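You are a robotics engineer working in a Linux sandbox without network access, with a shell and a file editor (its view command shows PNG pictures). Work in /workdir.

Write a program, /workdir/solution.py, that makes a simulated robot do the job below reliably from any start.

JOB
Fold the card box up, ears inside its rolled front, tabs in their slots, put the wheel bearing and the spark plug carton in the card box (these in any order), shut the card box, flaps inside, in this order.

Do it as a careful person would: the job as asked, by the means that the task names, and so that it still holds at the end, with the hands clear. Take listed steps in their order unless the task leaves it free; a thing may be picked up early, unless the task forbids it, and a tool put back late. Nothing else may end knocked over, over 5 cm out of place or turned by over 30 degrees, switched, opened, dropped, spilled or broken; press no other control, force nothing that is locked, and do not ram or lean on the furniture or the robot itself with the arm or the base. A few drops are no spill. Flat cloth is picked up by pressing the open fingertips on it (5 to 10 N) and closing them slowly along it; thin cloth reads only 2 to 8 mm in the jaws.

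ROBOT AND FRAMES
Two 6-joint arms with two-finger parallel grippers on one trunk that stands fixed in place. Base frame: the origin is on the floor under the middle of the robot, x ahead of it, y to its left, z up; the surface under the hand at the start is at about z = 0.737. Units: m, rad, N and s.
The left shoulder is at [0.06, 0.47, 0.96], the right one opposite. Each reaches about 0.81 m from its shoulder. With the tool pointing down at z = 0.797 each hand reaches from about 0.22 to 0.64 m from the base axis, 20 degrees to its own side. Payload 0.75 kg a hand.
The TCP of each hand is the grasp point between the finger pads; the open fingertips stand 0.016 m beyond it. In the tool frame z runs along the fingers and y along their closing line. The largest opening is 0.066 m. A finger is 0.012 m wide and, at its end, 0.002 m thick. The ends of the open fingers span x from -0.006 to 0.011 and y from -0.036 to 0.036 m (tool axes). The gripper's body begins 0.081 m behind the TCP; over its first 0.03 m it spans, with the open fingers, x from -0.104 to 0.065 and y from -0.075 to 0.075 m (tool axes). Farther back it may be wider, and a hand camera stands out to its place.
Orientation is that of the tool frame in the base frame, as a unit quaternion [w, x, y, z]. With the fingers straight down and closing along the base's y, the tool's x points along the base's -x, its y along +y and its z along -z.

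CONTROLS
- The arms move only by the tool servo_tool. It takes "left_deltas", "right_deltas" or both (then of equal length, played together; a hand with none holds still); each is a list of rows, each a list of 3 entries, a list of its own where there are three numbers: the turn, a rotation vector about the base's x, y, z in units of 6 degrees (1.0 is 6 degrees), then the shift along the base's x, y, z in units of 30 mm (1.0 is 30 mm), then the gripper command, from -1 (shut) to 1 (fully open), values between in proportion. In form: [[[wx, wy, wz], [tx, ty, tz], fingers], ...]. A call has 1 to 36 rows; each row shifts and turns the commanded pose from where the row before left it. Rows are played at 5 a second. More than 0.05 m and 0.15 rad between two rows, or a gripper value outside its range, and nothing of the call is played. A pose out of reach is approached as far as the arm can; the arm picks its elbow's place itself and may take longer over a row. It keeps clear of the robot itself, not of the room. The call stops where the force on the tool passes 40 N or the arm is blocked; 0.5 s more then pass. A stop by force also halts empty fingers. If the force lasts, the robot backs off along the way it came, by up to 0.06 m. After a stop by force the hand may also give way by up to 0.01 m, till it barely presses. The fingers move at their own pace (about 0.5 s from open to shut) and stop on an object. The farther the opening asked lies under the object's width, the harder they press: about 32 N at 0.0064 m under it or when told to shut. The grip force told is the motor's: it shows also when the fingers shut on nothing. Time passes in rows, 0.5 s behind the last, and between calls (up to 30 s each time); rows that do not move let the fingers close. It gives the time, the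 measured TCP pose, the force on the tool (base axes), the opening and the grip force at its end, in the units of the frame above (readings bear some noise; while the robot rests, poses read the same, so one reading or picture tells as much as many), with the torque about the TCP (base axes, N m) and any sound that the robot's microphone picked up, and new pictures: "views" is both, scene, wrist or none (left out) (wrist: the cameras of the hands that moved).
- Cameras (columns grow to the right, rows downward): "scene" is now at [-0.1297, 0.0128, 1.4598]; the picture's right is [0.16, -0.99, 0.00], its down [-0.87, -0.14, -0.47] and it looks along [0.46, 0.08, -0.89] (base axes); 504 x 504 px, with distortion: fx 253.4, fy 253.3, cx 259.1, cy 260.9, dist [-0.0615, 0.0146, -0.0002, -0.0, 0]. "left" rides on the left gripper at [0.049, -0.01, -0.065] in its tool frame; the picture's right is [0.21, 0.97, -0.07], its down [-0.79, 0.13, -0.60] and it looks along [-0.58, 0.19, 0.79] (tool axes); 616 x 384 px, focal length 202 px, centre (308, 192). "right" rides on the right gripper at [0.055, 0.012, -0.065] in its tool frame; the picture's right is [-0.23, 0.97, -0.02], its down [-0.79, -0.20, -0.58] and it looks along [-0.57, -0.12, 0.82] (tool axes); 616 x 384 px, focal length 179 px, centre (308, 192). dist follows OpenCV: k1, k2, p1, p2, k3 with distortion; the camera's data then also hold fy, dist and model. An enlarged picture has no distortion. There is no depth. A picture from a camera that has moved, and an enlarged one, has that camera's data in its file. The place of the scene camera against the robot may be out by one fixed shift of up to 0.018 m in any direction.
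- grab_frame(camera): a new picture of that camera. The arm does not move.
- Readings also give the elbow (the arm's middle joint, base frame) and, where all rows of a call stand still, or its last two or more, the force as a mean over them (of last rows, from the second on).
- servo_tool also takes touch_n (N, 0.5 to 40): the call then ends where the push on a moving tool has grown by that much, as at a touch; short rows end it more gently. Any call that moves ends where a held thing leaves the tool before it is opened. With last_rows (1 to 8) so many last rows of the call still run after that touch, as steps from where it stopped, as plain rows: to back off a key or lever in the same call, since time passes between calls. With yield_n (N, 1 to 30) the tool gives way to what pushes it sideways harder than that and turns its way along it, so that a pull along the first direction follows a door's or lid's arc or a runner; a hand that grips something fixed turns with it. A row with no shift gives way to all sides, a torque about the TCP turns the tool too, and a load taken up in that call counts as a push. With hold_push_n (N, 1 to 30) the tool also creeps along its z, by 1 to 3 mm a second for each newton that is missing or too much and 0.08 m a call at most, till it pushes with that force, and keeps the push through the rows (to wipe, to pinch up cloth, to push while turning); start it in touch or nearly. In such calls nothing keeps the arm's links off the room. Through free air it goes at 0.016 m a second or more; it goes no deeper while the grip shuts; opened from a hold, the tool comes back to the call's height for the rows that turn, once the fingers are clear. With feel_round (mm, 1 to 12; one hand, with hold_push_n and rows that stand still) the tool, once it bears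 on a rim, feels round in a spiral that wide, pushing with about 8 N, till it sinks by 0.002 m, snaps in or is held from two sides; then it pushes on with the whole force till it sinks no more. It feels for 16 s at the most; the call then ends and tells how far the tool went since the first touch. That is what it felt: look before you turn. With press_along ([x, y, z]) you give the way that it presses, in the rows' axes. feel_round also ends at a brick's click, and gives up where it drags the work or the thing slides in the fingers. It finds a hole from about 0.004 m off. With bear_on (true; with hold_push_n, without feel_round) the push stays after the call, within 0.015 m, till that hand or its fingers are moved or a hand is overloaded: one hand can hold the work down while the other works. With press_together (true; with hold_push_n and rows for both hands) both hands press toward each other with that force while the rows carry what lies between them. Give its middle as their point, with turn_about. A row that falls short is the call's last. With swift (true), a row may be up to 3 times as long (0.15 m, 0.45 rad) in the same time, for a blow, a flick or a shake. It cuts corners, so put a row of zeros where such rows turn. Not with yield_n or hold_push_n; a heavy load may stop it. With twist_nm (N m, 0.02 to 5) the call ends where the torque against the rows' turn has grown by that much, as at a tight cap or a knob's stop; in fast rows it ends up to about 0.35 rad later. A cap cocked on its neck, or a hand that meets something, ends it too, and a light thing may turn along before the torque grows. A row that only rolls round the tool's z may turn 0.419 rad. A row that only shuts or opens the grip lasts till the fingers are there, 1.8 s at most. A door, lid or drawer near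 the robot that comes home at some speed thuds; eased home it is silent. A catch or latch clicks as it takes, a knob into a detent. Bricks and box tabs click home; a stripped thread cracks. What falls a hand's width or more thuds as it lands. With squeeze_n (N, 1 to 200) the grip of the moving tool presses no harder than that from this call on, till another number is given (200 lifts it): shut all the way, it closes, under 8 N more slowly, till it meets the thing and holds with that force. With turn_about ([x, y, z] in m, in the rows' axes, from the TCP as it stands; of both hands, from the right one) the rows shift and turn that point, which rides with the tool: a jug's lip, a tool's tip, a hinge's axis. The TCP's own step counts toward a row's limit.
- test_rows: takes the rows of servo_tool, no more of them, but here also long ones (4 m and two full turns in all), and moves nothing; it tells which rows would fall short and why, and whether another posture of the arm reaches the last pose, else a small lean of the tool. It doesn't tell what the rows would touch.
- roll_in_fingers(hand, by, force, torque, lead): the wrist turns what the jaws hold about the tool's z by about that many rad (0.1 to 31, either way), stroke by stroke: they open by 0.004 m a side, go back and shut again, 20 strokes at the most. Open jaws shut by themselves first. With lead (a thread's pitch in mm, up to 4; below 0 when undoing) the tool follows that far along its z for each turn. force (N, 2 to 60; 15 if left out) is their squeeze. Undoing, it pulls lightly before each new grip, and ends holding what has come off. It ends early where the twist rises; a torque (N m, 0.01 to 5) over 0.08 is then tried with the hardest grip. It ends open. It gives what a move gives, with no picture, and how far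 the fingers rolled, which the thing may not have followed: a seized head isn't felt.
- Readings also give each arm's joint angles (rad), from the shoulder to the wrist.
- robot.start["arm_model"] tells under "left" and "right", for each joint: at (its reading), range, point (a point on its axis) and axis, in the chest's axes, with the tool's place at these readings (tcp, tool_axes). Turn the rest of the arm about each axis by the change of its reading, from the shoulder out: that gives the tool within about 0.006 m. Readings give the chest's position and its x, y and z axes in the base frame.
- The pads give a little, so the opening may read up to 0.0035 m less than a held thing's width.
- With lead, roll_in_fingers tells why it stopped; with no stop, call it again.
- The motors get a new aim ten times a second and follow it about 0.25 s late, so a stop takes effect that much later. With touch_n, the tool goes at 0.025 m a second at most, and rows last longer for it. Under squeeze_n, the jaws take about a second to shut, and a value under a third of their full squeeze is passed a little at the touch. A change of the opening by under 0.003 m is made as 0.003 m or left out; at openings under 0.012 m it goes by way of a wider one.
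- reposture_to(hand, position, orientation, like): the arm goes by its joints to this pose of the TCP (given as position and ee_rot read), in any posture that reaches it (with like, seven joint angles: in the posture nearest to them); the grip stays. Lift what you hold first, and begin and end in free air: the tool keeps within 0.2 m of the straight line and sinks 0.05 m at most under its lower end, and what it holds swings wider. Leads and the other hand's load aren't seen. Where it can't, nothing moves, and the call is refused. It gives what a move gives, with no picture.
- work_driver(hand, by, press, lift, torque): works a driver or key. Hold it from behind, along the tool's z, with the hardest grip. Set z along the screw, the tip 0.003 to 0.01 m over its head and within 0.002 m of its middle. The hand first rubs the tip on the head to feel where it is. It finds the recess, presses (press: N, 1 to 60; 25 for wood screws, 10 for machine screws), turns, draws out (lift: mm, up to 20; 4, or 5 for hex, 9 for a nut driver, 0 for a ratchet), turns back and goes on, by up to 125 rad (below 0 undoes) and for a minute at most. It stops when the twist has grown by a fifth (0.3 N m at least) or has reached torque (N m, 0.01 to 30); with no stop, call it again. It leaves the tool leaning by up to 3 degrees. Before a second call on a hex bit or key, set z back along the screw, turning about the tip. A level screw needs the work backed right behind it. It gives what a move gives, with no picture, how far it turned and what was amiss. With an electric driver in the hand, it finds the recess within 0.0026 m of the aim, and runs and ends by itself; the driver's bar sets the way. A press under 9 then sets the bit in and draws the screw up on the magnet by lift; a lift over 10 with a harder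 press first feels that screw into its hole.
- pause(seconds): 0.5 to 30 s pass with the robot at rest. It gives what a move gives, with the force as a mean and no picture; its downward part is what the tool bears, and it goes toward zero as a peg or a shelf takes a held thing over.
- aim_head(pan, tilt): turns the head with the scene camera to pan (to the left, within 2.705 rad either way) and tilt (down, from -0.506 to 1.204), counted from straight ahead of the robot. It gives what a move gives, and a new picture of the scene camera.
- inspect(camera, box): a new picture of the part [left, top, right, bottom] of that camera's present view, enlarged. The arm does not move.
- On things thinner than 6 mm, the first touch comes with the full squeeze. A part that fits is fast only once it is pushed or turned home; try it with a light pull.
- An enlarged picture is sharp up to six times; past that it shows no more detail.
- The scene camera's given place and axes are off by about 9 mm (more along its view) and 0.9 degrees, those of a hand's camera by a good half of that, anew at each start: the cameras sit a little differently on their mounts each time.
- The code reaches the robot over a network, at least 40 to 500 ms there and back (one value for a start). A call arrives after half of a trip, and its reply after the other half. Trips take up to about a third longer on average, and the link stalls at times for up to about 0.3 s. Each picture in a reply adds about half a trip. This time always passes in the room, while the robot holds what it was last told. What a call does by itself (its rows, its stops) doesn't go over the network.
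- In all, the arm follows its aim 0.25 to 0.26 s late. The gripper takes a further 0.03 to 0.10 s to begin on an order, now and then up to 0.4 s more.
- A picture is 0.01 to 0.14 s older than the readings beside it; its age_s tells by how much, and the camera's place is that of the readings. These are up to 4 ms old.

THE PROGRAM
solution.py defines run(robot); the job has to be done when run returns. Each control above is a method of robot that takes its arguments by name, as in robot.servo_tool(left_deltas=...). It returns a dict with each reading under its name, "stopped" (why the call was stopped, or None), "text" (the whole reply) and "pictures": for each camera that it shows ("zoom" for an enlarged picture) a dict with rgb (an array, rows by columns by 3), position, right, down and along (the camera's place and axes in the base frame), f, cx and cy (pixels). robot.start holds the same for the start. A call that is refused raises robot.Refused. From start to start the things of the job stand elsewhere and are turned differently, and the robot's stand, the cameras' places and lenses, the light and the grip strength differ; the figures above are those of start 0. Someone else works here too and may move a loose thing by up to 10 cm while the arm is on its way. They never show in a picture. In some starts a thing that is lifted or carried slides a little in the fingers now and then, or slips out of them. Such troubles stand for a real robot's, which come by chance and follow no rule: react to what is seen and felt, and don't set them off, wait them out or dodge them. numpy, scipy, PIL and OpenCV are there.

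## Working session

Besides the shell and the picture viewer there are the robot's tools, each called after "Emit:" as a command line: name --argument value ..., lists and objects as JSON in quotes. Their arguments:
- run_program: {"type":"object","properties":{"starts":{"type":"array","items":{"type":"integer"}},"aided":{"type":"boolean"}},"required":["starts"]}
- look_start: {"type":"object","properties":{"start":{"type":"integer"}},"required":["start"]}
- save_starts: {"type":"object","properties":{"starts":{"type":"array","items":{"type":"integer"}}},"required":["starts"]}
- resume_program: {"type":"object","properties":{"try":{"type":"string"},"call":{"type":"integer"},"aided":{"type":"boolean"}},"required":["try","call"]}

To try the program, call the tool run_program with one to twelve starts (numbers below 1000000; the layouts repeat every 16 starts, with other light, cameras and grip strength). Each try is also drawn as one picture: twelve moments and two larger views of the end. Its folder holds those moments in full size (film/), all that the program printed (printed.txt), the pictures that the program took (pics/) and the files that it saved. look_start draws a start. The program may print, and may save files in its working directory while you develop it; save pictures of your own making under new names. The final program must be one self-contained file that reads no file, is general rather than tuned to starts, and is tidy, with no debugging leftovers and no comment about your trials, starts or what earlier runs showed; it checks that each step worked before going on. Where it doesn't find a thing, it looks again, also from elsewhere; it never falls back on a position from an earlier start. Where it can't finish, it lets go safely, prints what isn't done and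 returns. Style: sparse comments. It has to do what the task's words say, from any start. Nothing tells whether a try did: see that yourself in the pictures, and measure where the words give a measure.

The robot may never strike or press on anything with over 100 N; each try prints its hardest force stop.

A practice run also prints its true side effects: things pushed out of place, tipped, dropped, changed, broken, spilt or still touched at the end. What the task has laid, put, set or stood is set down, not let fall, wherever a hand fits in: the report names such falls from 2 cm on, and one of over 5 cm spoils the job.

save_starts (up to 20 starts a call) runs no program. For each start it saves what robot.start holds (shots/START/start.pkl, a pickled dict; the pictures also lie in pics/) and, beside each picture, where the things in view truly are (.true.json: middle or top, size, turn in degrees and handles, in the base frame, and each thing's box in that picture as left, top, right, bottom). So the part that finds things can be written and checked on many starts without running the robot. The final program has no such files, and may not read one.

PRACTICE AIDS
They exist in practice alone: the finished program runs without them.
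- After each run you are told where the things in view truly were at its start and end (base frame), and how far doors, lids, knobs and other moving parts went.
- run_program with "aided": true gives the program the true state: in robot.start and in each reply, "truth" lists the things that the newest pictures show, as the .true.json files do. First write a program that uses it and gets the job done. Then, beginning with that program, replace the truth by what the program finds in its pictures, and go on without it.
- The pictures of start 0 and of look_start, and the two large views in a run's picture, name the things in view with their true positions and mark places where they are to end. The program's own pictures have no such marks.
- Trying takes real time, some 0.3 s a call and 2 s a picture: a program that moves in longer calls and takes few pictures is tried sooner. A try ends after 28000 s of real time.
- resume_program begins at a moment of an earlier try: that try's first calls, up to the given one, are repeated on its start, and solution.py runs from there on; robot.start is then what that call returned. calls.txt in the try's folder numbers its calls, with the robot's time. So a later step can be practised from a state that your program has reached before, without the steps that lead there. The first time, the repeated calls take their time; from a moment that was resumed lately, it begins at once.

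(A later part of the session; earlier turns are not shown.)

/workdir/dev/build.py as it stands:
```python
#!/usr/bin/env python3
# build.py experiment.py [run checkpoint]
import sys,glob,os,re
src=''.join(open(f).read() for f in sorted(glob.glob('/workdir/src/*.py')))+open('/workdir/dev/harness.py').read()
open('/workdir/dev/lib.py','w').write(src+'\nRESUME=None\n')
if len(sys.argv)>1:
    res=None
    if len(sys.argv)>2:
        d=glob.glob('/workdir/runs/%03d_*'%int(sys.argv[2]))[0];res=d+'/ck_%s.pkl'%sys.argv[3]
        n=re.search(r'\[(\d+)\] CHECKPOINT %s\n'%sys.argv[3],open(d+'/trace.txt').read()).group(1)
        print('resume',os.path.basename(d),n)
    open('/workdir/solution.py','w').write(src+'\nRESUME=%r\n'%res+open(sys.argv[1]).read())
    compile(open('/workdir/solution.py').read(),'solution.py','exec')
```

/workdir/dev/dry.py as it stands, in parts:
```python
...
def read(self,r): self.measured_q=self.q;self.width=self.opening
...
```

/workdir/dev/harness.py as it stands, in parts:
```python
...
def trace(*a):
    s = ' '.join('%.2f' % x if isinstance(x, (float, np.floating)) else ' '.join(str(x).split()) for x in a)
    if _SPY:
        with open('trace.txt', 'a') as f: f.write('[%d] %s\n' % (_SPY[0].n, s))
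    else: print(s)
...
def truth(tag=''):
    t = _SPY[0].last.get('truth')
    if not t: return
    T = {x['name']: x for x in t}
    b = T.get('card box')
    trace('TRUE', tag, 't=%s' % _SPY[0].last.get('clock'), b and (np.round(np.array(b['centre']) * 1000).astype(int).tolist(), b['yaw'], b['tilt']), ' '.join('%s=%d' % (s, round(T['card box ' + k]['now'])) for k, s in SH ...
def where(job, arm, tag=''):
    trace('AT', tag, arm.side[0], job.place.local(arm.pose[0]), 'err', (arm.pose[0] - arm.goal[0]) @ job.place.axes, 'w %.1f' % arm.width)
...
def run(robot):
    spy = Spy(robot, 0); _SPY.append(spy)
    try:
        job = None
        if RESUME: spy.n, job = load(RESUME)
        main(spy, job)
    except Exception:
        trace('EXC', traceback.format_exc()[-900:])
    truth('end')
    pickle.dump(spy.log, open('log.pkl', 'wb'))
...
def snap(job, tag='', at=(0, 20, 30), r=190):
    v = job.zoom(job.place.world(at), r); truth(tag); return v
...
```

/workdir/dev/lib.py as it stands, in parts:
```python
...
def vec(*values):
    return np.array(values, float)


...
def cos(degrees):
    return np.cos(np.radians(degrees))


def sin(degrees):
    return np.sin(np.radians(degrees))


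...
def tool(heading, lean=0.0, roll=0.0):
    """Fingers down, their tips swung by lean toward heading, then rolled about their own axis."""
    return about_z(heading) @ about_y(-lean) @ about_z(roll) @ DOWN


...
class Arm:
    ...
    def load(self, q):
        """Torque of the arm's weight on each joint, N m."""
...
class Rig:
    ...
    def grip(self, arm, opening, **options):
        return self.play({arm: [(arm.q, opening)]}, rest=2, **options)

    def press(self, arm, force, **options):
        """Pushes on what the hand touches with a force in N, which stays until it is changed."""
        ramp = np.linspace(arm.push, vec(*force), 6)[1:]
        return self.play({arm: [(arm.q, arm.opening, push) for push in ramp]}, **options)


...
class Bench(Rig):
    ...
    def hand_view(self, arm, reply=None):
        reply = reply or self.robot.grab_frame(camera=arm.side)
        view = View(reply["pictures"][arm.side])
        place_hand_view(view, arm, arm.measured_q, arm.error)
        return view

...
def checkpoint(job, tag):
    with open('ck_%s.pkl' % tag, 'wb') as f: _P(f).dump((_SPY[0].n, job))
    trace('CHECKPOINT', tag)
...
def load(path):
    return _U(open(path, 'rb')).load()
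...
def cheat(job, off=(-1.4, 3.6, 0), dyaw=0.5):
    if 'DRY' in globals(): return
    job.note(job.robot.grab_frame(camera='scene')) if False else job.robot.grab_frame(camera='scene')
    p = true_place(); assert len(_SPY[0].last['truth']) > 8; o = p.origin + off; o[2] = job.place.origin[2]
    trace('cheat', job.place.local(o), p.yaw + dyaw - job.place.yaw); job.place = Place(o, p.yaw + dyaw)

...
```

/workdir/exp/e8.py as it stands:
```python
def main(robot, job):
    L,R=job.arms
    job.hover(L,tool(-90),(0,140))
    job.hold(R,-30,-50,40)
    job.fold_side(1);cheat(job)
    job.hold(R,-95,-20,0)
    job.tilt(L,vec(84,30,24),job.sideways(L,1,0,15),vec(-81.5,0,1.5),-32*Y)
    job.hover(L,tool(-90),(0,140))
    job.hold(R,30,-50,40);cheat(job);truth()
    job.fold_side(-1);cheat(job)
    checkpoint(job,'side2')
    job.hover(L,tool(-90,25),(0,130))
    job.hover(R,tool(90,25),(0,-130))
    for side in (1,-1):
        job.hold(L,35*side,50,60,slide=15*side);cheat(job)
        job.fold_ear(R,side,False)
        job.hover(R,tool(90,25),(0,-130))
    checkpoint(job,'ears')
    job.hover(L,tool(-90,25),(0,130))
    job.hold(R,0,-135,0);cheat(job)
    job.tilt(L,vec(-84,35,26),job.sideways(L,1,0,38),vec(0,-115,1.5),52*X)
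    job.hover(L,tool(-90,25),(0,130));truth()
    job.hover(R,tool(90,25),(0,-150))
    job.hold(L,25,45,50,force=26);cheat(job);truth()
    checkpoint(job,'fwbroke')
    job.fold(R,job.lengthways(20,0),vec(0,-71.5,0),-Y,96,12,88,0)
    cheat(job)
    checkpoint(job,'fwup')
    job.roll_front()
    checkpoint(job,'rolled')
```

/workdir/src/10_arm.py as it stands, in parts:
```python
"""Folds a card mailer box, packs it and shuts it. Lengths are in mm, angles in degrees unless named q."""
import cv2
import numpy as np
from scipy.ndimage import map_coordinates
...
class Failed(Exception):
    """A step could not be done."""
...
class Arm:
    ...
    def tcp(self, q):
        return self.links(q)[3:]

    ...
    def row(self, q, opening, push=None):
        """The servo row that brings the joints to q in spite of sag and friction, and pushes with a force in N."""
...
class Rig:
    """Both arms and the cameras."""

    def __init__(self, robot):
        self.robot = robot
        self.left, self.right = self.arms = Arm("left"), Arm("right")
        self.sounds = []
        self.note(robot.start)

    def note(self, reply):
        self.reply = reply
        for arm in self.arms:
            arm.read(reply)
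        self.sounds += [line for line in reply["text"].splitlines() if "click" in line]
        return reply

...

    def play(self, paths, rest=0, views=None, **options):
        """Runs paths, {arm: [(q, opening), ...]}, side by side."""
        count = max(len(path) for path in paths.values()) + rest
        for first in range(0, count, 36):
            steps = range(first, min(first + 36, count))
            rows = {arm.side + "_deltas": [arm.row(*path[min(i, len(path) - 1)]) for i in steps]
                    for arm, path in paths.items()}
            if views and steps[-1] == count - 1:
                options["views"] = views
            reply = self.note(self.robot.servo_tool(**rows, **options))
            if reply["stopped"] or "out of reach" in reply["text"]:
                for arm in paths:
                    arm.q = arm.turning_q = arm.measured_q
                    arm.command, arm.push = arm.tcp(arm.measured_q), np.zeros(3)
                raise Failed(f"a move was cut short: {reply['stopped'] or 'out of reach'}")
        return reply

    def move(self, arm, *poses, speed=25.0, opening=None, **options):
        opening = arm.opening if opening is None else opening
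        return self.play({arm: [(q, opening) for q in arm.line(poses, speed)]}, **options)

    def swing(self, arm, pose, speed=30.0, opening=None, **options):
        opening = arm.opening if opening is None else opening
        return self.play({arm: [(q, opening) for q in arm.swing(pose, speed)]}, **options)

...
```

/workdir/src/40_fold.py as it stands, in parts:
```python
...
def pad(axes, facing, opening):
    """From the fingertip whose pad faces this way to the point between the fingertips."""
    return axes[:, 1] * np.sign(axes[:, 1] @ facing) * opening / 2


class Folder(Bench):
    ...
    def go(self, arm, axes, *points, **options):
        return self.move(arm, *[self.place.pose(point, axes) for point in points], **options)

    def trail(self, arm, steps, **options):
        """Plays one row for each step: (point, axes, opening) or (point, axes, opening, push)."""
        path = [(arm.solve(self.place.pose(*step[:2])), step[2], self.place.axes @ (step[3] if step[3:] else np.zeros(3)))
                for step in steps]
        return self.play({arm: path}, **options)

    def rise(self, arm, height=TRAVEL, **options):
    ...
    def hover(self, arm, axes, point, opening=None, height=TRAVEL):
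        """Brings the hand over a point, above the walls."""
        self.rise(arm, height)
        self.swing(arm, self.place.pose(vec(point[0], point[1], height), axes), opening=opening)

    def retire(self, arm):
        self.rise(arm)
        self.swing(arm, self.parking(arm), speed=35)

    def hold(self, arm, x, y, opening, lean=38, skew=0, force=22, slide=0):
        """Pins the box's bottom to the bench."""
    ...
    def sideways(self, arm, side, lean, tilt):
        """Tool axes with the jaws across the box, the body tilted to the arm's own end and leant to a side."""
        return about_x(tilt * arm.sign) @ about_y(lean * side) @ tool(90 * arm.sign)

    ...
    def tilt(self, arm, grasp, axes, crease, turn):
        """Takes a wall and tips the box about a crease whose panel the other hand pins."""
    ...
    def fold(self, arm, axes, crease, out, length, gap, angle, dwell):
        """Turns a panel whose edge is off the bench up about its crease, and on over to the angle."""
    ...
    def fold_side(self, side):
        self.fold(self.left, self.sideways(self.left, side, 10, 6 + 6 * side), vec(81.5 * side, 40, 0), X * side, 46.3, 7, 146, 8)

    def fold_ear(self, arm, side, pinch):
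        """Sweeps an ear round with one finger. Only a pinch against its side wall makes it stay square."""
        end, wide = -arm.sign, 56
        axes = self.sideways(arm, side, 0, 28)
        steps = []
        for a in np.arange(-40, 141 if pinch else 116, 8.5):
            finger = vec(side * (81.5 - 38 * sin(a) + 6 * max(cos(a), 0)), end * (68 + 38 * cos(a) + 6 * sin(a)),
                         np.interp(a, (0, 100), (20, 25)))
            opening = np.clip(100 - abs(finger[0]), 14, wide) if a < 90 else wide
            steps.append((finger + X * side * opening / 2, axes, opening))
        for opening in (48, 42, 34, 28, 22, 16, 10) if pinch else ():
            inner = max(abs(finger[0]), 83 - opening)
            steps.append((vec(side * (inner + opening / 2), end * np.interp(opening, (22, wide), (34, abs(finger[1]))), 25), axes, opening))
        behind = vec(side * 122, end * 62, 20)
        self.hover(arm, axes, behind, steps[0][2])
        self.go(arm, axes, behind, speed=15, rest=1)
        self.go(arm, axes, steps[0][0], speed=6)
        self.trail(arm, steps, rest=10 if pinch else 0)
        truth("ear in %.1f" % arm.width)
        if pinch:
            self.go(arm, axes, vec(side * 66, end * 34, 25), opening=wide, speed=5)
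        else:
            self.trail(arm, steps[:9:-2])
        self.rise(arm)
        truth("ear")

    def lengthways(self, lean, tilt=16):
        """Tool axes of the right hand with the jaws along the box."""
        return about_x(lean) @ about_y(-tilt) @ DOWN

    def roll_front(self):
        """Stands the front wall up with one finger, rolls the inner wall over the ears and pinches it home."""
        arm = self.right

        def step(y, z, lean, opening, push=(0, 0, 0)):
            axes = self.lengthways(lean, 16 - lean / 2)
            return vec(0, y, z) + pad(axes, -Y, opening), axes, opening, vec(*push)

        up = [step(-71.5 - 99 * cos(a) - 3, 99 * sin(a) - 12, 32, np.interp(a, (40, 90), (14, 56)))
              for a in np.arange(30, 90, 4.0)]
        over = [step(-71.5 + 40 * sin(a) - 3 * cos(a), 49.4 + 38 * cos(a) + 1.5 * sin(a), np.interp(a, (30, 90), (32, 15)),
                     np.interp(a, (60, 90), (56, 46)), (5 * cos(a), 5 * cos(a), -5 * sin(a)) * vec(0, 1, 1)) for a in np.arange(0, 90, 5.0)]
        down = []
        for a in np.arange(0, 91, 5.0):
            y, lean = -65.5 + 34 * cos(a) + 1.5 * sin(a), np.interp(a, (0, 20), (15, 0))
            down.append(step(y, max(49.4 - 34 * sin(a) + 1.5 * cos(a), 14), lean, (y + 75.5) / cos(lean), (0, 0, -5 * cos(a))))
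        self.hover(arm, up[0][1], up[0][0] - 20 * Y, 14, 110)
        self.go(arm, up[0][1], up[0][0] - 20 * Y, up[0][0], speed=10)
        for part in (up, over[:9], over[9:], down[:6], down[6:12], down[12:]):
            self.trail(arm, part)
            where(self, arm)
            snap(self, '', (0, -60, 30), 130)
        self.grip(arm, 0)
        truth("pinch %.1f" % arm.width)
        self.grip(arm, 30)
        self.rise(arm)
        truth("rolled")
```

```bash
cd /workdir && python3 - <<'E'
s=open('/workdir/src/40_fold.py').read()
a=s.index('    def fold_ear'); b=s.index('    def lengthways')
s=s[:a]+'''    def fold_ear(self, arm, side, angle, dwell):
        """Sweeps an ear round with one finger and pinches it toward its side wall."""
        end, wide = -arm.sign, 56
        axes = self.sideways(arm, side, 0, 28)

        def step(a):
            inner = 81.5 - 38 * sin(a) + np.interp(a, (0, 90, 150), (6, 0, -1))
            outer = np.interp(a, (110, 145), (max(100, inner + 14), 84))
            y = 68 + max(38 * cos(a) + 6 * sin(a), -34)
            return vec(side * (inner + outer) / 2, end * y, np.interp(a, (0, 100), (20, 25))), axes, outer - inner

        behind = vec(side * 122, end * 62, 20)
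        self.hover(arm, axes, behind, 14)
        self.go(arm, axes, behind, speed=15, rest=1)
        self.go(arm, axes, step(-40)[0], speed=6)
        self.trail(arm, [step(a) for a in np.linspace(-40, angle, 26)], rest=int(5 * dwell))
        truth("ear in %.1f" % arm.width)
        self.trail(arm, [(vec(side * (84 - opening / 2), end * 34, 25), axes, opening) for opening in (30, 36, 42, 48, 54, 60)])
        self.go(arm, axes, vec(side * 54, end * 34, 60), speed=6)
        self.rise(arm)
        truth("ear")

'''+s[b:]
a=s.index('    def roll_front')
s=s[:a]+'''    def roll_front(self):
        """Stands the front wall up with one finger, rolls the inner wall over the ears and pinches it home."""
        arm = self.right

        def step(y, z, lean, opening, push=(0, 0, 0)):
            axes = self.lengthways(lean, 16 - lean / 2)
            return vec(0, y, z) + pad(axes, -Y, opening), axes, opening, vec(*push)

        def over(a, back=0, force=7):
            y, lean = -71.5 + 40 * sin(a) - 3 * cos(a) - back, np.interp(a, (30, 90), (32, 15))
            return step(y, 49.4 + 38 * cos(a) + 1.5 * sin(a), lean, np.interp(a, (60, 90), (56, 48)), force * vec(0, cos(a), -sin(a)))

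        def down(a):
            y, lean = -66.5 + 34 * cos(a) + 1.5 * sin(a), np.interp(a, (0, 20), (15, 0))
            return step(y, max(49.4 - 34 * sin(a) + 1.5 * cos(a), 14), lean, (y + 75.5) / cos(lean), (0, 0, -8 * cos(a)))

        up = [step(-71.5 - 96 * cos(a) - 3, 96 * sin(a) - 12, 32, np.interp(a, (40, 90), (14, 56))) for a in np.arange(30, 90, 4.0)]
        self.hover(arm, up[0][1], up[0][0] - 20 * Y, 14, 110)
        self.go(arm, up[0][1], up[0][0] - 20 * Y, up[0][0], speed=10)
        for part in (up, [over(a, 0, min(7, a / 8)) for a in np.arange(10, 91, 5.0)],
                     [over(90 - 30 * s, 6 * s, 7 - 7 * s) for s in np.linspace(0, 1, 6)],
                     [over(60 + 30 * s, 6 - 3 * s, 7 * s) for s in np.linspace(0, 1, 8)],
                     [down(a) for a in np.arange(5, 31, 5.0)], [down(a) for a in np.arange(35, 61, 5.0)], [down(a) for a in np.arange(65, 91, 5.0)]):
            self.trail(arm, part)
            where(self, arm)
            snap(self, '', (0, -60, 30), 130)
        self.grip(arm, 0)
        truth("pinch %.1f" % arm.width)
        self.grip(arm, 30)
        self.rise(arm)
        truth("rolled")
'''
s=s.replace("46.3, 7, 146, 8)","46.3, 7, 157, 10)")
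open('/workdir/src/40_fold.py','w').write(s)
E
sed -i 's/job.hold(L,35\*side,50,60,slide=15\*side)/job.hold(L,29*side,50,60,slide=12*side)/; s/job.fold_ear(R,side,False)/job.fold_ear(R,side,155,0)/' exp/e8.py
sed -i 's/^def snap(job, tag=.., at=(0, 20, 30), r=190):/&/' dev/harness.py
python3 dev/build.py exp/e8.py 22 pried && python3 dev/dry.py
```

```text
resume 022_start12 49
dry done, 286 s
```

Emit:
resume_program --try "022_start12" --call 49 --aided true

```text
start 12: the program ran to its end; ended at 414 s after 131 calls; force stops 0; side effects: parts box is still touched; parts box front is still touched; parts box inner is still touched; picture: runs/032_start12/film.png
truly, at the start (base frame, m): card box middle [0.394, 0.09, 0.749], turned -7.0 degrees; wheel bearing middle [0.288, -0.126, 0.756], turned -68.0 degrees; card box inside top [0.395, 0.092, 0.751], turned -7.0 degrees; spark plug carton middle [0.56, -0.132, 0.758], turned -9.0 degrees; card box left side middle [0.29, 0.104, 0.749], turned to -0.0 degrees (shut 90.0, open 0.0); card box left back ear middle [0.302, 0.198, 0.749], turned to 0.0 degrees (shut 90.0, open 0.0); card box back wall middle [0.407, 0.185, 0.749], turned to -0.0 degrees (shut 90.0, open 0.0); card box left front ear middle [0.277, 0.007, 0.749], turned to -0.0 degrees (shut 90.0, open 0.0); card box front wall middle [0.382, -0.005, 0.749], turned to -0.0 degrees (shut 90.0, open 0.0); card box wall top middle [0.379, -0.032, 0.749], turned to -0.0 degrees (shut 90.0, open 0.0); card box inner wall middle [0.375, -0.059, 0.749], turned to 0.0 degrees (shut 90.0, open 0.0); card box right side middle [0.499, 0.076, 0.749], turned to -0.0 degrees (shut 90.0, open 0.0); card box left lid wing middle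 [0.324, 0.29, 0.749], turned to 0.0 degrees (shut 90.0, open 0.0); card box lid middle [0.418, 0.275, 0.749], turned to -0.0 degrees (shut 90.0, open 0.0); card box right back ear middle [0.511, 0.171, 0.749], turned to 0.0 degrees (shut 90.0, open 0.0); card box right front ear middle [0.487, -0.02, 0.749], turned to -0.0 degrees (shut 90.0, open 0.0)
truly, at the end (base frame, m): card box middle [0.381, 0.074, 0.749], turned -7.0 degrees; wheel bearing middle [0.288, -0.126, 0.756], turned -68.0 degrees; card box inside top [0.381, 0.075, 0.751], turned -7.0 degrees; spark plug carton middle [0.56, -0.132, 0.758], turned -9.0 degrees; card box inner wall middle [0.374, 0.019, 0.782], turned to 104.9 degrees (shut 90.0, open 0.0); card box wall top middle [0.372, 0.004, 0.8], turned to 43.7 degrees (shut 90.0, open 0.0); card box front wall middle [0.372, 0.002, 0.774], turned to 88.7 degrees (shut 90.0, open 0.0); card box left front ear middle [0.318, 0.013, 0.775], turned to 89.5 degrees (shut 90.0, open 0.0); card box back wall middle [0.393, 0.169, 0.749], turned to 0.0 degrees (shut 90.0, open 0.0); card box right front ear middle [0.426, -0.001, 0.775], turned to 89.5 degrees (shut 90.0, open 0.0); card box right back ear middle [0.482, 0.156, 0.773], turned to -12.9 degrees (shut 90.0, open 0.0); card box right side middle [0.463, 0.063, 0.774], turned to 85.9 degrees (shut 90.0, open 0.0); card box left side middle [0.298, 0.085, 0.774], turned to 85.9 degrees (shut 90.0, open 0.0); card box left back ear middle [0.304, 0.179, 0.773], turned to -14.8 degrees (shut 90.0, open 0.0); card box lid middle [0.405, 0.258, 0.749], turned to -0.0 degrees (shut 90.0, open 0.0); card box right lid wing middle [0.5, 0.249, 0.75], turned to 1.3 degrees (shut 90.0, open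 0.0)
truly, parts that move: card box left side turns from 90 (shut) to 0 (open) degrees: -0 at the start, -0 to 147.5 on the way, 85.9 at the end; card box left back ear turns from 90 (shut) to 0 (open) degrees: 0 at the start, -31.3 to 0.2 on the way, -14.8 at the end; card box back wall turns from 90 (shut) to 0 (open) degrees: -0 at the start, -1.1 to 9 on the way, 0 at the end; card box left front ear turns from 90 (shut) to 0 (open) degrees: -0 at the start, -31.3 to 154.7 on the way, 89.5 at the end; card box front wall turns from 90 (shut) to 0 (open) degrees: -0 at the start, -0.5 to 91.1 on the way, 88.7 at the end; card box wall top turns from 90 (shut) to 0 (open) degrees: -0 at the start, -0.1 to 44.2 on the way, 43.7 at the end; card box inner wall turns from 90 (shut) to 0 (open) degrees: 0 at the start, 0 to 104.9 on the way, 104.9 at the end; card box right side turns from 90 (shut) to 0 (open) degrees: -0 at the start, -0 to 146.6 on the way, 85.9 at the end
```

```bash
cd /workdir && sed -i "s/-e 's\/t=\[0-9.\]\* \/\/'/-e 's\/t=[0-9.Noe n]* (\/(\/' -e 's\/[][(),]\/\/g'/" t && ./t | grep -v -e cheat -e 'AT hold' -e 'AT [0-9u]' -e landed && ./sh 6 3 0.7
```

```text
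/workdir/runs/032_start12 04_13:59
59  386 82 749 -7.0 0 fS=26
60  386 82 749 -6.0 0 fS=79
62  385 82 749 -6.0 0 fS=147 fFE=-28 fBE=-28
64 folded 385 82 749 -6.0 0 fS=87 fFE=-13 fBE=-13
74 width 2.30
75 tilted 372 81 791 -6.0 31 nS=31 fS=90 fFE=-13 fBE=-13 FW=4 BW=9 LID=4
88  387 78 749 -7.0 0 nS=14 fS=87 fFE=-13 fBE=-13
93  387 78 749 -7.0 0 nS=26 fS=87 fFE=-13 fBE=-13
94  387 77 749 -7.0 0 nS=80 fS=87 fFE=-13 fBE=-13
96  387 77 749 -7.0 0 nS=148 fS=87 nFE=-31 fFE=-13 nBE=-31 fBE=-13
98 folded 387 77 749 -7.0 0 nS=88 fS=87 nFE=-15 fFE=-13 nBE=-15 fBE=-13
99 CHECKPOINT side2
112 ear in 19.4 388 75 749 -7.0 0 nS=88 fS=85 nFE=-15 fFE=156 nBE=-15 fBE=-13
115 ear 388 75 749 -7.0 0 nS=88 fS=87 nFE=-15 fFE=80 nBE=-15 fBE=-13
127 ear in 19.8 387 76 749 -7.0 0 nS=89 fS=87 nFE=155 fFE=80 nBE=-15 fBE=-13
130 ear 387 76 749 -7.0 0 nS=87 fS=87 nFE=79 fFE=80 nBE=-15 fBE=-13
131 CHECKPOINT ears
142 width 2.30
143 tilted 379 36 842 -6.0 54 nS=90 fS=87 nFE=78 fFE=79 nBE=-15 fBE=-13 FW=10 WT=26 IW=18
150  380 75 749 -8.0 0 fS=87 nFE=78 fFE=79 nBE=-15 fBE=-13 FW=3 WT=10 IW=6
157  381 74 749 -8.0 0 nS=88 fS=87 nFE=78 fFE=79 nBE=-15 fBE=-13 FW=3 WT=10 IW=6
157 CHECKPOINT fwbroke
162  381 74 749 -7.0 0 nS=88 fS=87 nFE=78 fFE=79 nBE=-15 fBE=-13 FW=15 WT=18 IW=11
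163  381 74 749 -7.0 0 nS=82 fS=82 nFE=85 fFE=85 nBE=-15 fBE=-13 FW=68 WT=19 IW=12
164  381 74 749 -7.0 0 nS=82 fS=82 nFE=87 fFE=87 nBE=-15 fBE=-13 FW=76 WT=18 IW=11
166 folded 381 74 749 -7.0 0 nS=82 fS=82 nFE=79 fFE=80 nBE=-15 fBE=-13 FW=39 WT=11 IW=6
167 CHECKPOINT fwup
170 AT  r  1.6 -104.3 70.3 err  1.6 -0.7 0.5 w 52.4
171  381 74 749 -7.0 0 nS=80 fS=80 nFE=86 fFE=86 nBE=-15 fBE=-13 FW=74 WT=14 IW=9
172 AT  r  0.6 -57.8 42.6 err  0.6 -3.1 -2.1 w 47.9
173  381 74 749 -7.0 0 nS=82 fS=82 nFE=96 fFE=96 nBE=-15 fBE=-13 FW=91 WT=42 IW=58
174 AT  r  1.1 -70.2 60.7 err  1.1 -0.1 2.2 w 57.0
175  381 74 749 -7.0 0 nS=82 fS=82 nFE=88 fFE=88 nBE=-15 fBE=-13 FW=83 WT=28 IW=40
176 AT  r  1.6 -61.5 40.9 err  1.6 -3.9 -3.8 w 48.6
177  381 74 749 -7.0 0 nS=83 fS=83 nFE=88 fFE=88 nBE=-15 fBE=-13 FW=83 WT=43 IW=67
178 AT  r  0.7 -57.5 29.6 err  0.7 -1.6 -4.1 w 38.4
179  381 74 749 -7.0 0 nS=85 fS=85 nFE=89 fFE=89 nBE=-15 fBE=-13 FW=88 WT=44 IW=90
180 TEXT 'stopped in row 6 right hand: the held thing left the tool; the commanded pose is now the measured one'
180 EXC Traceback most recent call last: File "solution.py" line 794 in run mainspy job ~~~~^^^^^^^^^^ File "solution.py" line 871 in main job.roll_front ~~~~~~~~~~~~~~^^ File "solution.py" line 731 in roll_front self.trailarm part ~~~~~~~~~~^^^^^^^^^^^ File "solution.py" line 561 in trail return self.play{arm: path} **options ~~~~~~~~~^^^^^^^^^^^^^^^^^^^^^^^^ File "solution.py" line 264 in play raise Failedf"a move was cut short: {reply'stopped' or 'out of reach'}" <run_path>.Failed: a move was cut short: stopped in row 6 right hand: the held thing left the tool; the commanded pose is now the measured one
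180 end 381 74 749 -7.0 0 nS=86 fS=86 nFE=90 fFE=90 nBE=-15 fBE=-13 FW=89 WT=44 IW=105
```

```bash
cd /workdir && python3 - <<'E'
s=open('/workdir/src/10_arm.py').read()
a=s.index('    def play(self'); b=s.index('    def move(self')
s=s[:a]+'''    def play(self, paths, rest=0, views=None, **options):
        """Runs paths, {arm: [(q, opening), ...]}, side by side."""
        count, first = max(len(path) for path in paths.values()) + rest, 0
        while first < count:
            steps = range(first, min(first + 36, count))
            rows = {arm.side + "_deltas": [arm.row(*path[min(i, len(path) - 1)]) for i in steps]
                    for arm, path in paths.items()}
            if views and steps[-1] == count - 1:
                options["views"] = views
            reply = self.note(self.robot.servo_tool(**rows, **options))
            first += len(steps)
            if reply["stopped"] or "out of reach" in reply["text"]:
                # Jaws that close on a yielding panel are reported as having lost it.
                yielded = not self.carrying and re.search(r"row (\\d+).*left the tool", reply["stopped"] or "")
                for arm in paths:
                    arm.command = arm.tcp(arm.measured_q)
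                    if not yielded:
                        arm.q, arm.turning_q, arm.push = arm.measured_q, arm.measured_q, np.zeros(3)
                if not yielded:
                    raise Failed(f"a move was cut short: {reply['stopped'] or 'out of reach'}")
                first = steps[0] + max(int(yielded.group(1)), 1)
        return reply

'''+s[b:]
s=s.replace("import cv2\n","import re\n\nimport cv2\n").replace('''    """Both arms and the cameras."""
''','''    """Both arms and the cameras."""

    carrying = False
''')
open('/workdir/src/10_arm.py','w').write(s)
s=open('/workdir/src/40_fold.py').read()
s=s.replace("min(7, a / 8)","min(5, a / 8)").replace("7 - 7 * s","5 - 5 * s").replace("6 - 3 * s, 7 * s","6 - 4 * s, 5 * s").replace("-8 * cos(a)","-5 * cos(a)")
open('/workdir/src/40_fold.py','w').write(s)
E
cat > exp/e9.py <<'E'
def main(robot, job):
    L,R=job.arms
    job.roll_front()
    job.retire(R);job.retire(L);cheat(job);snap(job)
    checkpoint(job,'rolled')
E
python3 dev/build.py exp/e9.py 32 fwup
```

```text
resume 032_start12 167
```

Emit:
resume_program --try "032_start12" --call 167 --aided true

```text
start 12: the program ran to its end; ended at 422 s after 20 calls; force stops 1, the hardest at 40 N; side effects: parts box is still touched; parts box inner is still touched; picture: runs/033_start12/film.png
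truly, at the start (base frame, m): card box middle [0.394, 0.09, 0.749], turned -7.0 degrees; wheel bearing middle [0.288, -0.126, 0.756], turned -68.0 degrees; card box inside top [0.395, 0.092, 0.751], turned -7.0 degrees; spark plug carton middle [0.56, -0.132, 0.758], turned -9.0 degrees; card box left side middle [0.29, 0.104, 0.749], turned to -0.0 degrees (shut 90.0, open 0.0); card box left back ear middle [0.302, 0.198, 0.749], turned to 0.0 degrees (shut 90.0, open 0.0); card box back wall middle [0.407, 0.185, 0.749], turned to -0.0 degrees (shut 90.0, open 0.0); card box left front ear middle [0.277, 0.007, 0.749], turned to -0.0 degrees (shut 90.0, open 0.0); card box front wall middle [0.382, -0.005, 0.749], turned to -0.0 degrees (shut 90.0, open 0.0); card box wall top middle [0.379, -0.032, 0.749], turned to -0.0 degrees (shut 90.0, open 0.0); card box inner wall middle [0.375, -0.059, 0.749], turned to 0.0 degrees (shut 90.0, open 0.0); card box right side middle [0.499, 0.076, 0.749], turned to -0.0 degrees (shut 90.0, open 0.0); card box left lid wing middle [0.324, 0.29, 0.749], turned to 0.0 degrees (shut 90.0, open 0.0); card box lid middle [0.418, 0.275, 0.749], turned to -0.0 degrees (shut 90.0, open 0.0); card box right back ear middle [0.511, 0.171, 0.749], turned to 0.0 degrees (shut 90.0, open 0.0); card box right front ear middle [0.487, -0.02, 0.749], turned to -0.0 degrees (shut 90.0, open 0.0)
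truly, at the end (base frame, m): card box middle [0.381, 0.074, 0.749], turned -7.0 degrees; wheel bearing middle [0.288, -0.126, 0.756], turned -68.0 degrees; card box inside top [0.381, 0.075, 0.751], turned -7.0 degrees; spark plug carton middle [0.56, -0.132, 0.758], turned -9.0 degrees; card box inner wall middle [0.373, 0.009, 0.802], turned to 76.5 degrees (shut 90.0, open 0.0); card box wall top middle [0.369, -0.015, 0.797], turned to 31.3 degrees (shut 90.0, open 0.0); card box back wall middle [0.393, 0.169, 0.749], turned to 0.0 degrees (shut 90.0, open 0.0); card box front wall middle [0.371, -0.007, 0.772], turned to 67.1 degrees (shut 90.0, open 0.0); card box left front ear middle [0.319, 0.012, 0.775], turned to 87.3 degrees (shut 90.0, open 0.0); card box right back ear middle [0.481, 0.156, 0.773], turned to -12.9 degrees (shut 90.0, open 0.0); card box right front ear middle [0.425, -0.002, 0.775], turned to 87.3 degrees (shut 90.0, open 0.0); card box right side middle [0.463, 0.063, 0.774], turned to 87.5 degrees (shut 90.0, open 0.0); card box left side middle [0.299, 0.084, 0.774], turned to 87.7 degrees (shut 90.0, open 0.0); card box left back ear middle [0.305, 0.179, 0.773], turned to -14.8 degrees (shut 90.0, open 0.0); card box lid middle [0.405, 0.258, 0.749], turned to -0.0 degrees (shut 90.0, open 0.0); card box right lid wing middle [0.5, 0.249, 0.75], turned to 1.3 degrees (shut 90.0, open 0.0)
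truly, parts that move: card box left side turns from 90 (shut) to 0 (open) degrees: -0 at the start, -0 to 147.5 on the way, 87.7 at the end; card box left back ear turns from 90 (shut) to 0 (open) degrees: 0 at the start, -31.3 to 0.2 on the way, -14.8 at the end; card box back wall turns from 90 (shut) to 0 (open) degrees: -0 at the start, -1.1 to 9 on the way, 0 at the end; card box left front ear turns from 90 (shut) to 0 (open) degrees: -0 at the start, -31.3 to 154.7 on the way, 87.3 at the end; card box front wall turns from 90 (shut) to 0 (open) degrees: -0 at the start, -0.5 to 91.2 on the way, 67.1 at the end; card box wall top turns from 90 (shut) to 0 (open) degrees: -0 at the start, -0.1 to 56.7 on the way, 31.3 at the end; card box inner wall turns from 90 (shut) to 0 (open) degrees: 0 at the start, 0 to 122 on the way, 76.5 at the end; card box right side turns from 90 (shut) to 0 (open) degrees: -0 at the start, -0 to 146.6 on the way, 87.5 at the end
```

```bash
cd /workdir && ./t | sed 's/nBE=-1. fBE=-1.//' | tail -16 && ./sh 3 3 0.8
```

```text
172 AT  r  1.2 -55.7 45.9 err  1.2 -1. 1.2 w 47.9
173  381 74 749 -7.0 0 nS=82 fS=82 nFE=96 fFE=96  FW=91 WT=44 IW=49
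174 AT  r  1. -69.7 60.6 err 1. 0.4 2.  w 54.3
175  381 74 749 -7.0 0 nS=82 fS=82 nFE=88 fFE=88  FW=84 WT=29 IW=37
176 AT  r  1.8 -58.9 42.5 err  1.8 -2.2 -2.1 w 47.9
177  381 74 749 -7.0 0 nS=82 fS=82 nFE=89 fFE=89  FW=86 WT=45 IW=59
178 AT  r  1.9 -55.5 35.2 err 1.9 0.4 1.5 w 39.9
179  381 74 749 -7.0 0 nS=84 fS=84 nFE=93 fFE=93  FW=90 WT=44 IW=80
180 AT  r  1.6 -59. 25.8 err 1.6 2.9 5.1 w 28.5
181  381 74 749 -7.0 0 nS=85 fS=85 nFE=89 fFE=89  FW=88 WT=43 IW=101
182 AT  r  1.3 -64.9 25.4 err  1.3 5.3 10.  w 14.8
183  381 74 749 -7.0 0 nS=88 fS=88 nFE=90 fFE=90  FW=90 WT=50 IW=121
184 pinch 8.4 381 74 749 -7.0 0 nS=88 fS=88 nFE=90 fFE=90  FW=91 WT=57 IW=122
187 TEXT 'stops so far: 1 the hardest at 40 N' 'stopped in row 4 left hand: the force on the tool passed its limit at 40 N the readings are from after the stop; the commanded pose is now the measured one'
187 EXC y job ~~~~^^^^^^^^^^ File "solution.py" line 855 in main job.roll_front ~~~~~~~~~~~~~~^^ File "solution.py" line 747 in roll_front self.risearm ~~~~~~~~~^^^^^ File "solution.py" line 580 in rise self.movearm tip + UP * climb axes speed=18 **options ~~~~~~~~~^^^^^^^^^^^^^^^^^^^^^^^^^^^^^^^^^^^^^^^^^^^^^^^^^^^^ File "solution.py" line 279 in move return self.play{arm: q opening for q in arm.lineposes speed} **options ~~~~~~~~~^^^^^^^^^^^^^^^^^^^^^^^^^^^^^^^^^^^^^^^^^^^^^^^^^^^^^^^^^^^^^^^^^^ File "solution.py" line 273 in play raise Failedf"a move was cut short: {reply'stopped' or 'out of reach'}" <run_path>.Failed: a move was cut short: stopped in row 4 left hand: the force on the tool passed its limit at 40 N the readings are from after the stop; the commanded pose is now the measured one
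187 end 381 74 749 -7.0 0 nS=88 fS=88 nFE=87 fFE=87  FW=67 WT=31 IW=76
```

```bash
cd /workdir && python3 - <<'E'
import pickle,numpy as np
L=pickle.load(open('runs/033_start12/log.pkl','rb'))
print([(n,np.round(r['left_wrist_force']).astype(int).tolist()) for n,k,kw,r in L if k=='servo_tool'])
L=pickle.load(open('runs/032_start12/log.pkl','rb'))
for s in('left','right'):
    print(s,[int(np.linalg.norm(r[s+'_wrist_force'])) for n,k,kw,r in L if k=='servo_tool'])
E
```

```text
[(168, [9, -4, 33]), (169, [10, -6, 33]), (170, [10, -5, 34]), (172, [10, -4, 34]), (174, [10, -4, 33]), (176, [9, -5, 34]), (178, [10, -4, 34]), (180, [9, -3, 33]), (182, [10, -5, 33]), (184, [8, -4, 35]), (185, [9, -3, 34]), (186, [8, -5, 33]), (187, [-2, 2, 5])]
left [10, 10, 10, 9, 10, 19, 5, 10, 24, 12, 20, 15, 14, 17, 5, 6, 7, 6, 5, 5, 6, 17, 4, 10, 14, 12, 11, 11, 14, 10, 6, 12, 12, 12, 12, 12, 12, 12, 3, 16, 10, 11, 13, 15, 15, 11, 7, 12, 12, 12, 12, 8, 10, 11, 31, 31, 30, 31, 30, 30, 30, 30, 29, 10, 6, 12, 9, 13, 32, 33, 31, 31, 32, 32, 31, 31, 31, 6, 6, 6, 7, 8, 8, 6, 11, 4, 4, 19, 10, 10, 9, 5, 3, 7, 9, 9, 9, 9, 8, 12, 35, 36, 34, 36, 35, 35, 35, 35, 35, 35, 35, 35, 35, 35, 35, 35, 34, 5]
right [7, 15, 12, 12, 24, 26, 26, 23, 26, 28, 26, 27, 27, 26, 27, 10, 6, 14, 12, 13, 23, 25, 24, 24, 26, 27, 12, 14, 16, 14, 15, 14, 7, 14, 8, 11, 25, 25, 25, 25, 26, 26, 28, 28, 28, 29, 28, 28, 8, 6, 14, 14, 15, 14, 13, 22, 5, 22, 21, 21, 6, 6, 13, 15, 14, 14, 14, 14, 15, 13, 4, 13, 13, 15, 7, 6, 14, 15, 15, 13, 14, 10, 9, 25, 26, 26, 26, 26, 25, 12, 10, 10, 10, 9, 10, 7, 13, 12, 12, 12, 12, 7, 5, 9, 12, 9, 17, 16, 16, 7, 13, 11, 13, 17, 15, 14, 8, 3]
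```

```bash
cd /workdir && python3 - <<'E'
s=open('/workdir/src/40_fold.py').read()
s=s.replace("-71.5 + 40 * sin(a) - 3 * cos(a) - back","-71.5 + 36 * sin(a) - 3 * cos(a) - back").replace("49.4 + 38 * cos(a)","49.4 + 35 * cos(a)").replace("(56, 48)","(54, 44)").replace("-66.5 + 34 * cos(a)","-66.5 + 31 * cos(a)").replace("49.4 - 34 * sin(a)","49.4 - 33 * sin(a)")
s=s.replace("""        self.grip(arm, 30)
        self.rise(arm)
        truth("rolled")""","""        self.press(arm, (0, 0, -20), rest=3)
        truth("press %.1f" % arm.width)
        self.press(arm, (0, 0, 0))
        self.grip(arm, 30)
        self.rise(arm)
        truth("rolled")""")
open('/workdir/src/40_fold.py','w').write(s)
s=open('/workdir/dev/harness.py').read()
s=s.replace("trace('EXC', traceback.format_exc()[-900:])","trace('EXC', [(f.name, f.lineno) for f in traceback.extract_tb(sys.exc_info()[2])][1:], repr(sys.exc_info()[1])[:200])")
open('/workdir/dev/harness.py','w').write(s)
E
cat > exp/e8.py <<'E'
def main(robot, job):
    L,R=job.arms
    job.hover(L,tool(-90,25),(0,130))
    job.hover(R,tool(90,25),(0,-130))
    for side in (1,-1):
        job.hold(L,29*side,50,60,slide=12*side);cheat(job)
        job.fold_ear(R,side,153,7)
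        job.hover(R,tool(90,25),(0,-130))
    checkpoint(job,'ears')
    job.hover(L,tool(-90,25),(0,130))
    job.hold(R,0,-131,0);cheat(job)
    job.tilt(L,vec(-84,35,26),job.sideways(L,1,0,38),vec(0,-115,1.5),52*X)
    job.hover(L,tool(-90,25),(0,130));truth()
    job.hover(R,tool(90,25),(0,-150))
    job.hold(L,25,45,50);cheat(job);truth()
    checkpoint(job,'fwbroke')
    job.fold(R,job.lengthways(20,0),vec(0,-71.5,0),-Y,96,12,88,0)
    cheat(job)
    checkpoint(job,'fwup')
    job.roll_front()
    job.retire(R);job.retire(L);cheat(job);snap(job)
    checkpoint(job,'rolled')
E
python3 dev/build.py exp/e8.py 32 side2
```

```text
resume 032_start12 99
```

Emit:
resume_program --try "032_start12" --call 99 --aided true

```text
start 12: the program ran to its end; ended at 451 s after 97 calls; force stops 0; side effects: none; picture: runs/034_start12/film.png
truly, at the start (base frame, m): card box middle [0.394, 0.09, 0.749], turned -7.0 degrees; wheel bearing middle [0.288, -0.126, 0.756], turned -68.0 degrees; card box inside top [0.395, 0.092, 0.751], turned -7.0 degrees; spark plug carton middle [0.56, -0.132, 0.758], turned -9.0 degrees; card box left side middle [0.29, 0.104, 0.749], turned to -0.0 degrees (shut 90.0, open 0.0); card box left back ear middle [0.302, 0.198, 0.749], turned to 0.0 degrees (shut 90.0, open 0.0); card box back wall middle [0.407, 0.185, 0.749], turned to -0.0 degrees (shut 90.0, open 0.0); card box left front ear middle [0.277, 0.007, 0.749], turned to -0.0 degrees (shut 90.0, open 0.0); card box front wall middle [0.382, -0.005, 0.749], turned to -0.0 degrees (shut 90.0, open 0.0); card box wall top middle [0.379, -0.032, 0.749], turned to -0.0 degrees (shut 90.0, open 0.0); card box inner wall middle [0.375, -0.059, 0.749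], turned to 0.0 degrees (shut 90.0, open 0.0); card box right side middle [0.499, 0.076, 0.749], turned to -0.0 degrees (shut 90.0, open 0.0); card box left lid wing middle [0.324, 0.29, 0.749], turned to 0.0 degrees (shut 90.0, open 0.0); card box lid middle [0.418, 0.275, 0.749], turned to -0.0 degrees (shut 90.0, open 0.0); card box right back ear middle [0.511, 0.171, 0.749], turned to 0.0 degrees (shut 90.0, open 0.0); card box right front ear middle [0.487, -0.02, 0.749], turned to -0.0 degrees (shut 90.0, open 0.0)
truly, at the end (base frame, m): card box middle [0.378, 0.077, 0.749], turned -8.0 degrees; wheel bearing middle [0.288, -0.126, 0.756], turned -68.0 degrees; card box inside top [0.378, 0.078, 0.751], turned -8.0 degrees; spark plug carton middle [0.56, -0.132, 0.758], turned -9.0 degrees; card box lid flap middle [0.416, 0.346, 0.749], turned to 0.0 degrees (shut 90.0, open 0.0); polishing arbor middle [0.37, 0.664, 0.788], turned -88.0 degrees; card box left lid wing middle [0.31, 0.277, 0.75], turned to 1.4 degrees (shut 90.0, open 0.0); blue fuse middle [0.556, -0.364, 0.774], turned -82.0 degrees; felt wheel middle [0.453, 0.666, 0.781], turned -88.0 degrees; card box lid middle [0.404, 0.261, 0.749], turned to 0.0 degrees (shut 90.0, open 0.0); red fuse middle [0.562, -0.407, 0.774], turned -82.0 degrees; steel flange middle [0.516, 0.633, 0.783], turned -88.0 degrees; arbor holder middle [0.457, 0.666, 0.766], turned -88.0 degrees; card box left back ear middle [0.303, 0.182, 0.773], turned to -14.8 degrees (shut 90.0, open 0.0); green fuse middle [0.613, -0.356, 0.774], turned -82.0 degrees; card box right lid wing middle [0.498, 0.251, 0.75], turned to 1.3 degrees (shut 90.0, open 0.0)
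truly, parts that move: card box left side turns from 90 (shut) to 0 (open) degrees: -0 at the start, -0 to 147.5 on the way, 87.9 at the end; card box left back ear turns from 90 (shut) to 0 (open) degrees: 0 at the start, -31.3 to 0.2 on the way, -14.8 at the end; card box back wall turns from 90 (shut) to 0 (open) degrees: -0 at the start, -1.1 to 9 on the way, -0 at the end; card box left front ear turns from 90 (shut) to 0 (open) degrees: -0 at the start, -31.3 to 151.5 on the way, 89.2 at the end; card box front wall turns from 90 (shut) to 0 (open) degrees: -0 at the start, -0.3 to 88.9 on the way, 50.1 at the end; card box wall top turns from 90 (shut) to 0 (open) degrees: -0 at the start, -0.2 to 97.3 on the way, 55.8 at the end; card box inner wall turns from 90 (shut) to 0 (open) degrees: 0 at the start, 0 to 63.5 on the way, 35.2 at the end; card box right side turns from 90 (shut) to 0 (open) degrees: -0 at the start, -0 to 146.6 on the way, 87.3 at the end
```

```bash
cd /workdir && ./t | sed 's/nBE=-1. fBE=-1.//' | grep -v -e cheat -e 'AT hold' -e 'AT [0-9u]' -e landed && ./sh 2 2 0.8
```

```text
/workdir/runs/034_start12 04_14:10
113 ear in 20.9 387 76 749 -7.0 0 nS=88 fS=84 nFE=-15 fFE=153 
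116 ear 387 76 749 -7.0 0 nS=88 fS=86 nFE=-15 fFE=91 
129 ear in 20.9 386 77 749 -7.0 0 nS=90 fS=86 nFE=152 fFE=91 
132 ear 386 77 749 -7.0 0 nS=88 fS=86 nFE=90 fFE=91 
133 CHECKPOINT ears
144 width 1.90
145 tilted 378 35 843 -7.0 54 nS=90 fS=86 nFE=89 fFE=90  FW=10 WT=18 IW=25
152  379 77 750 -8.0 0 fS=86 nFE=89 fFE=90  FW=5 WT=6 IW=10
159  381 75 749 -8.0 0 nS=88 fS=86 nFE=89 fFE=90  FW=5 WT=6 IW=10
159 CHECKPOINT fwbroke
164  381 75 749 -8.0 0 nS=88 fS=86 nFE=89 fFE=90  FW=15 WT=13 IW=17
165  381 75 749 -8.0 0 nS=88 fS=86 nFE=89 fFE=90  FW=69 WT=13 IW=17
166  381 75 749 -8.0 0 nS=88 fS=86 nFE=89 fFE=90  FW=76 WT=12 IW=16
168 folded 380 75 749 -8.0 0 nS=88 fS=86 nFE=89 fFE=90  FW=39 WT=7 IW=10
169 CHECKPOINT fwup
172 AT  r  1.8 -105.1 70.8 err  1.8 -1.6 0.9 w 52.4
173  380 75 749 -8.0 0 nS=88 fS=86 nFE=89 fFE=90  FW=74 WT=10 IW=13
174 AT  r  0.9 -58.9 44.1 err  0.9 -2.1 -1.2 w 44.8
175  380 75 749 -8.0 0 nS=88 fS=87 nFE=90 fFE=91  FW=89 WT=72 IW=25
176 AT  r  1.1 -73. 59.6 err  1.1 -0.4 2.1 w 54.7
177  380 75 749 -8.0 0 nS=88 fS=87 nFE=90 fFE=90  FW=80 WT=52 IW=14
178 AT  r  2.5 -61.4 43.3 err  2.5 -2.7 -1.9 w 43.3
179  380 75 749 -8.0 0 nS=88 fS=88 nFE=90 fFE=89  FW=79 WT=83 IW=21
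180 AT  r  2.9 -57.5 36.6 err  2.9 -0.3 2.4 w 37.6
181  380 75 749 -8.0 0 nS=91 fS=91 nFE=92 fFE=92  FW=86 WT=89 IW=32
182 AT  r  1.3 -60.4 24.2 err 1.3 2.2 2.6 w 25.5
183  380 75 749 -8.0 0 nS=90 fS=90 nFE=90 fFE=90  FW=88 WT=97 IW=50
184 AT  r  1.5 -63. 23.6 err 1.5 7.2 7.2 w 18.2
185  380 75 749 -8.0 0 nS=90 fS=90 nFE=90 fFE=90  FW=89 WT=97 IW=62
186 pinch 17.9 380 75 749 -8.0 0 nS=90 fS=90 nFE=90 fFE=90  FW=89 WT=96 IW=63
187 press 17.9 380 75 749 -8.0 0 nS=90 fS=90 nFE=90 fFE=90  FW=89 WT=96 IW=63
190 rolled 380 75 749 -8.0 0 nS=88 fS=87 nFE=89 fFE=89  FW=50 WT=56 IW=35
196  378 77 749 -8.0 0 nBE=-15
196 CHECKPOINT rolled
196 end 378 77 749 -8.0 0 nBE=-15
```

```bash
cd /workdir && cat > exp/e9.py <<'E'
def main(robot, job):
    L,R=job.arms;self=job;arm=R
    def step(y, z, lean, opening, push=(0, 0, 0)):
        axes = self.lengthways(lean, 16 - abs(lean) / 2)
        return vec(0, y, z) + pad(axes, -Y, opening), axes, opening, vec(*push)
    def over(a, back=0, force=7):
        y, lean = -71.5 + 42 * sin(a) - 3 * cos(a) - back, np.interp(a, (30, 90), (32, 15))
        return step(y, 49.4 + 38 * cos(a) + 1.5 * sin(a), lean, np.interp(a, (60, 90), (56, 50)), force * vec(0, cos(a), -sin(a)))
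    def down(a):
        r=np.interp(a,(0,60),(36,40))
        y, lean = -66.5 + r * cos(a) + 1.5 * sin(a), np.interp(a, (0, 20), (15, 0))
        return step(y, 49.4 - r * sin(a) + 1.5 * cos(a), lean, (y + 76) / cos(lean), (0, 0, -5))
    up = [step(-71.5 - 96 * cos(a) - 3, 96 * sin(a) - 12, 32, np.interp(a, (40, 90), (14, 56))) for a in np.arange(30, 90, 4.0)]
    self.hover(arm, up[0][1], up[0][0] - 20 * Y, 14, 110)
    self.go(arm, up[0][1], up[0][0] - 20 * Y, up[0][0], speed=10)
    self.trail(arm,up+[over(a, 0, min(5, a / 8)) for a in np.arange(10, 91, 5.0)]+[down(a) for a in np.arange(5, 41, 5.0)]);where(job,R);truth()
    checkpoint(job,'hook')
    self.trail(arm,[down(a) for a in np.arange(43, 63, 3.0)]);where(job,R);truth()
    for w in (26,23,20,16,10,0):
        p=step(-75+max(w,9),12,0,max(w,9))
        self.trail(arm,[(p[0],p[1],w)],rest=3,views='wrist');where(job,R);truth('F %s'%job.reply['right_finger_force'])
    job.hand_view(L)
E
python3 dev/build.py exp/e9.py 34 fwup
```

```text
resume 034_start12 169
```

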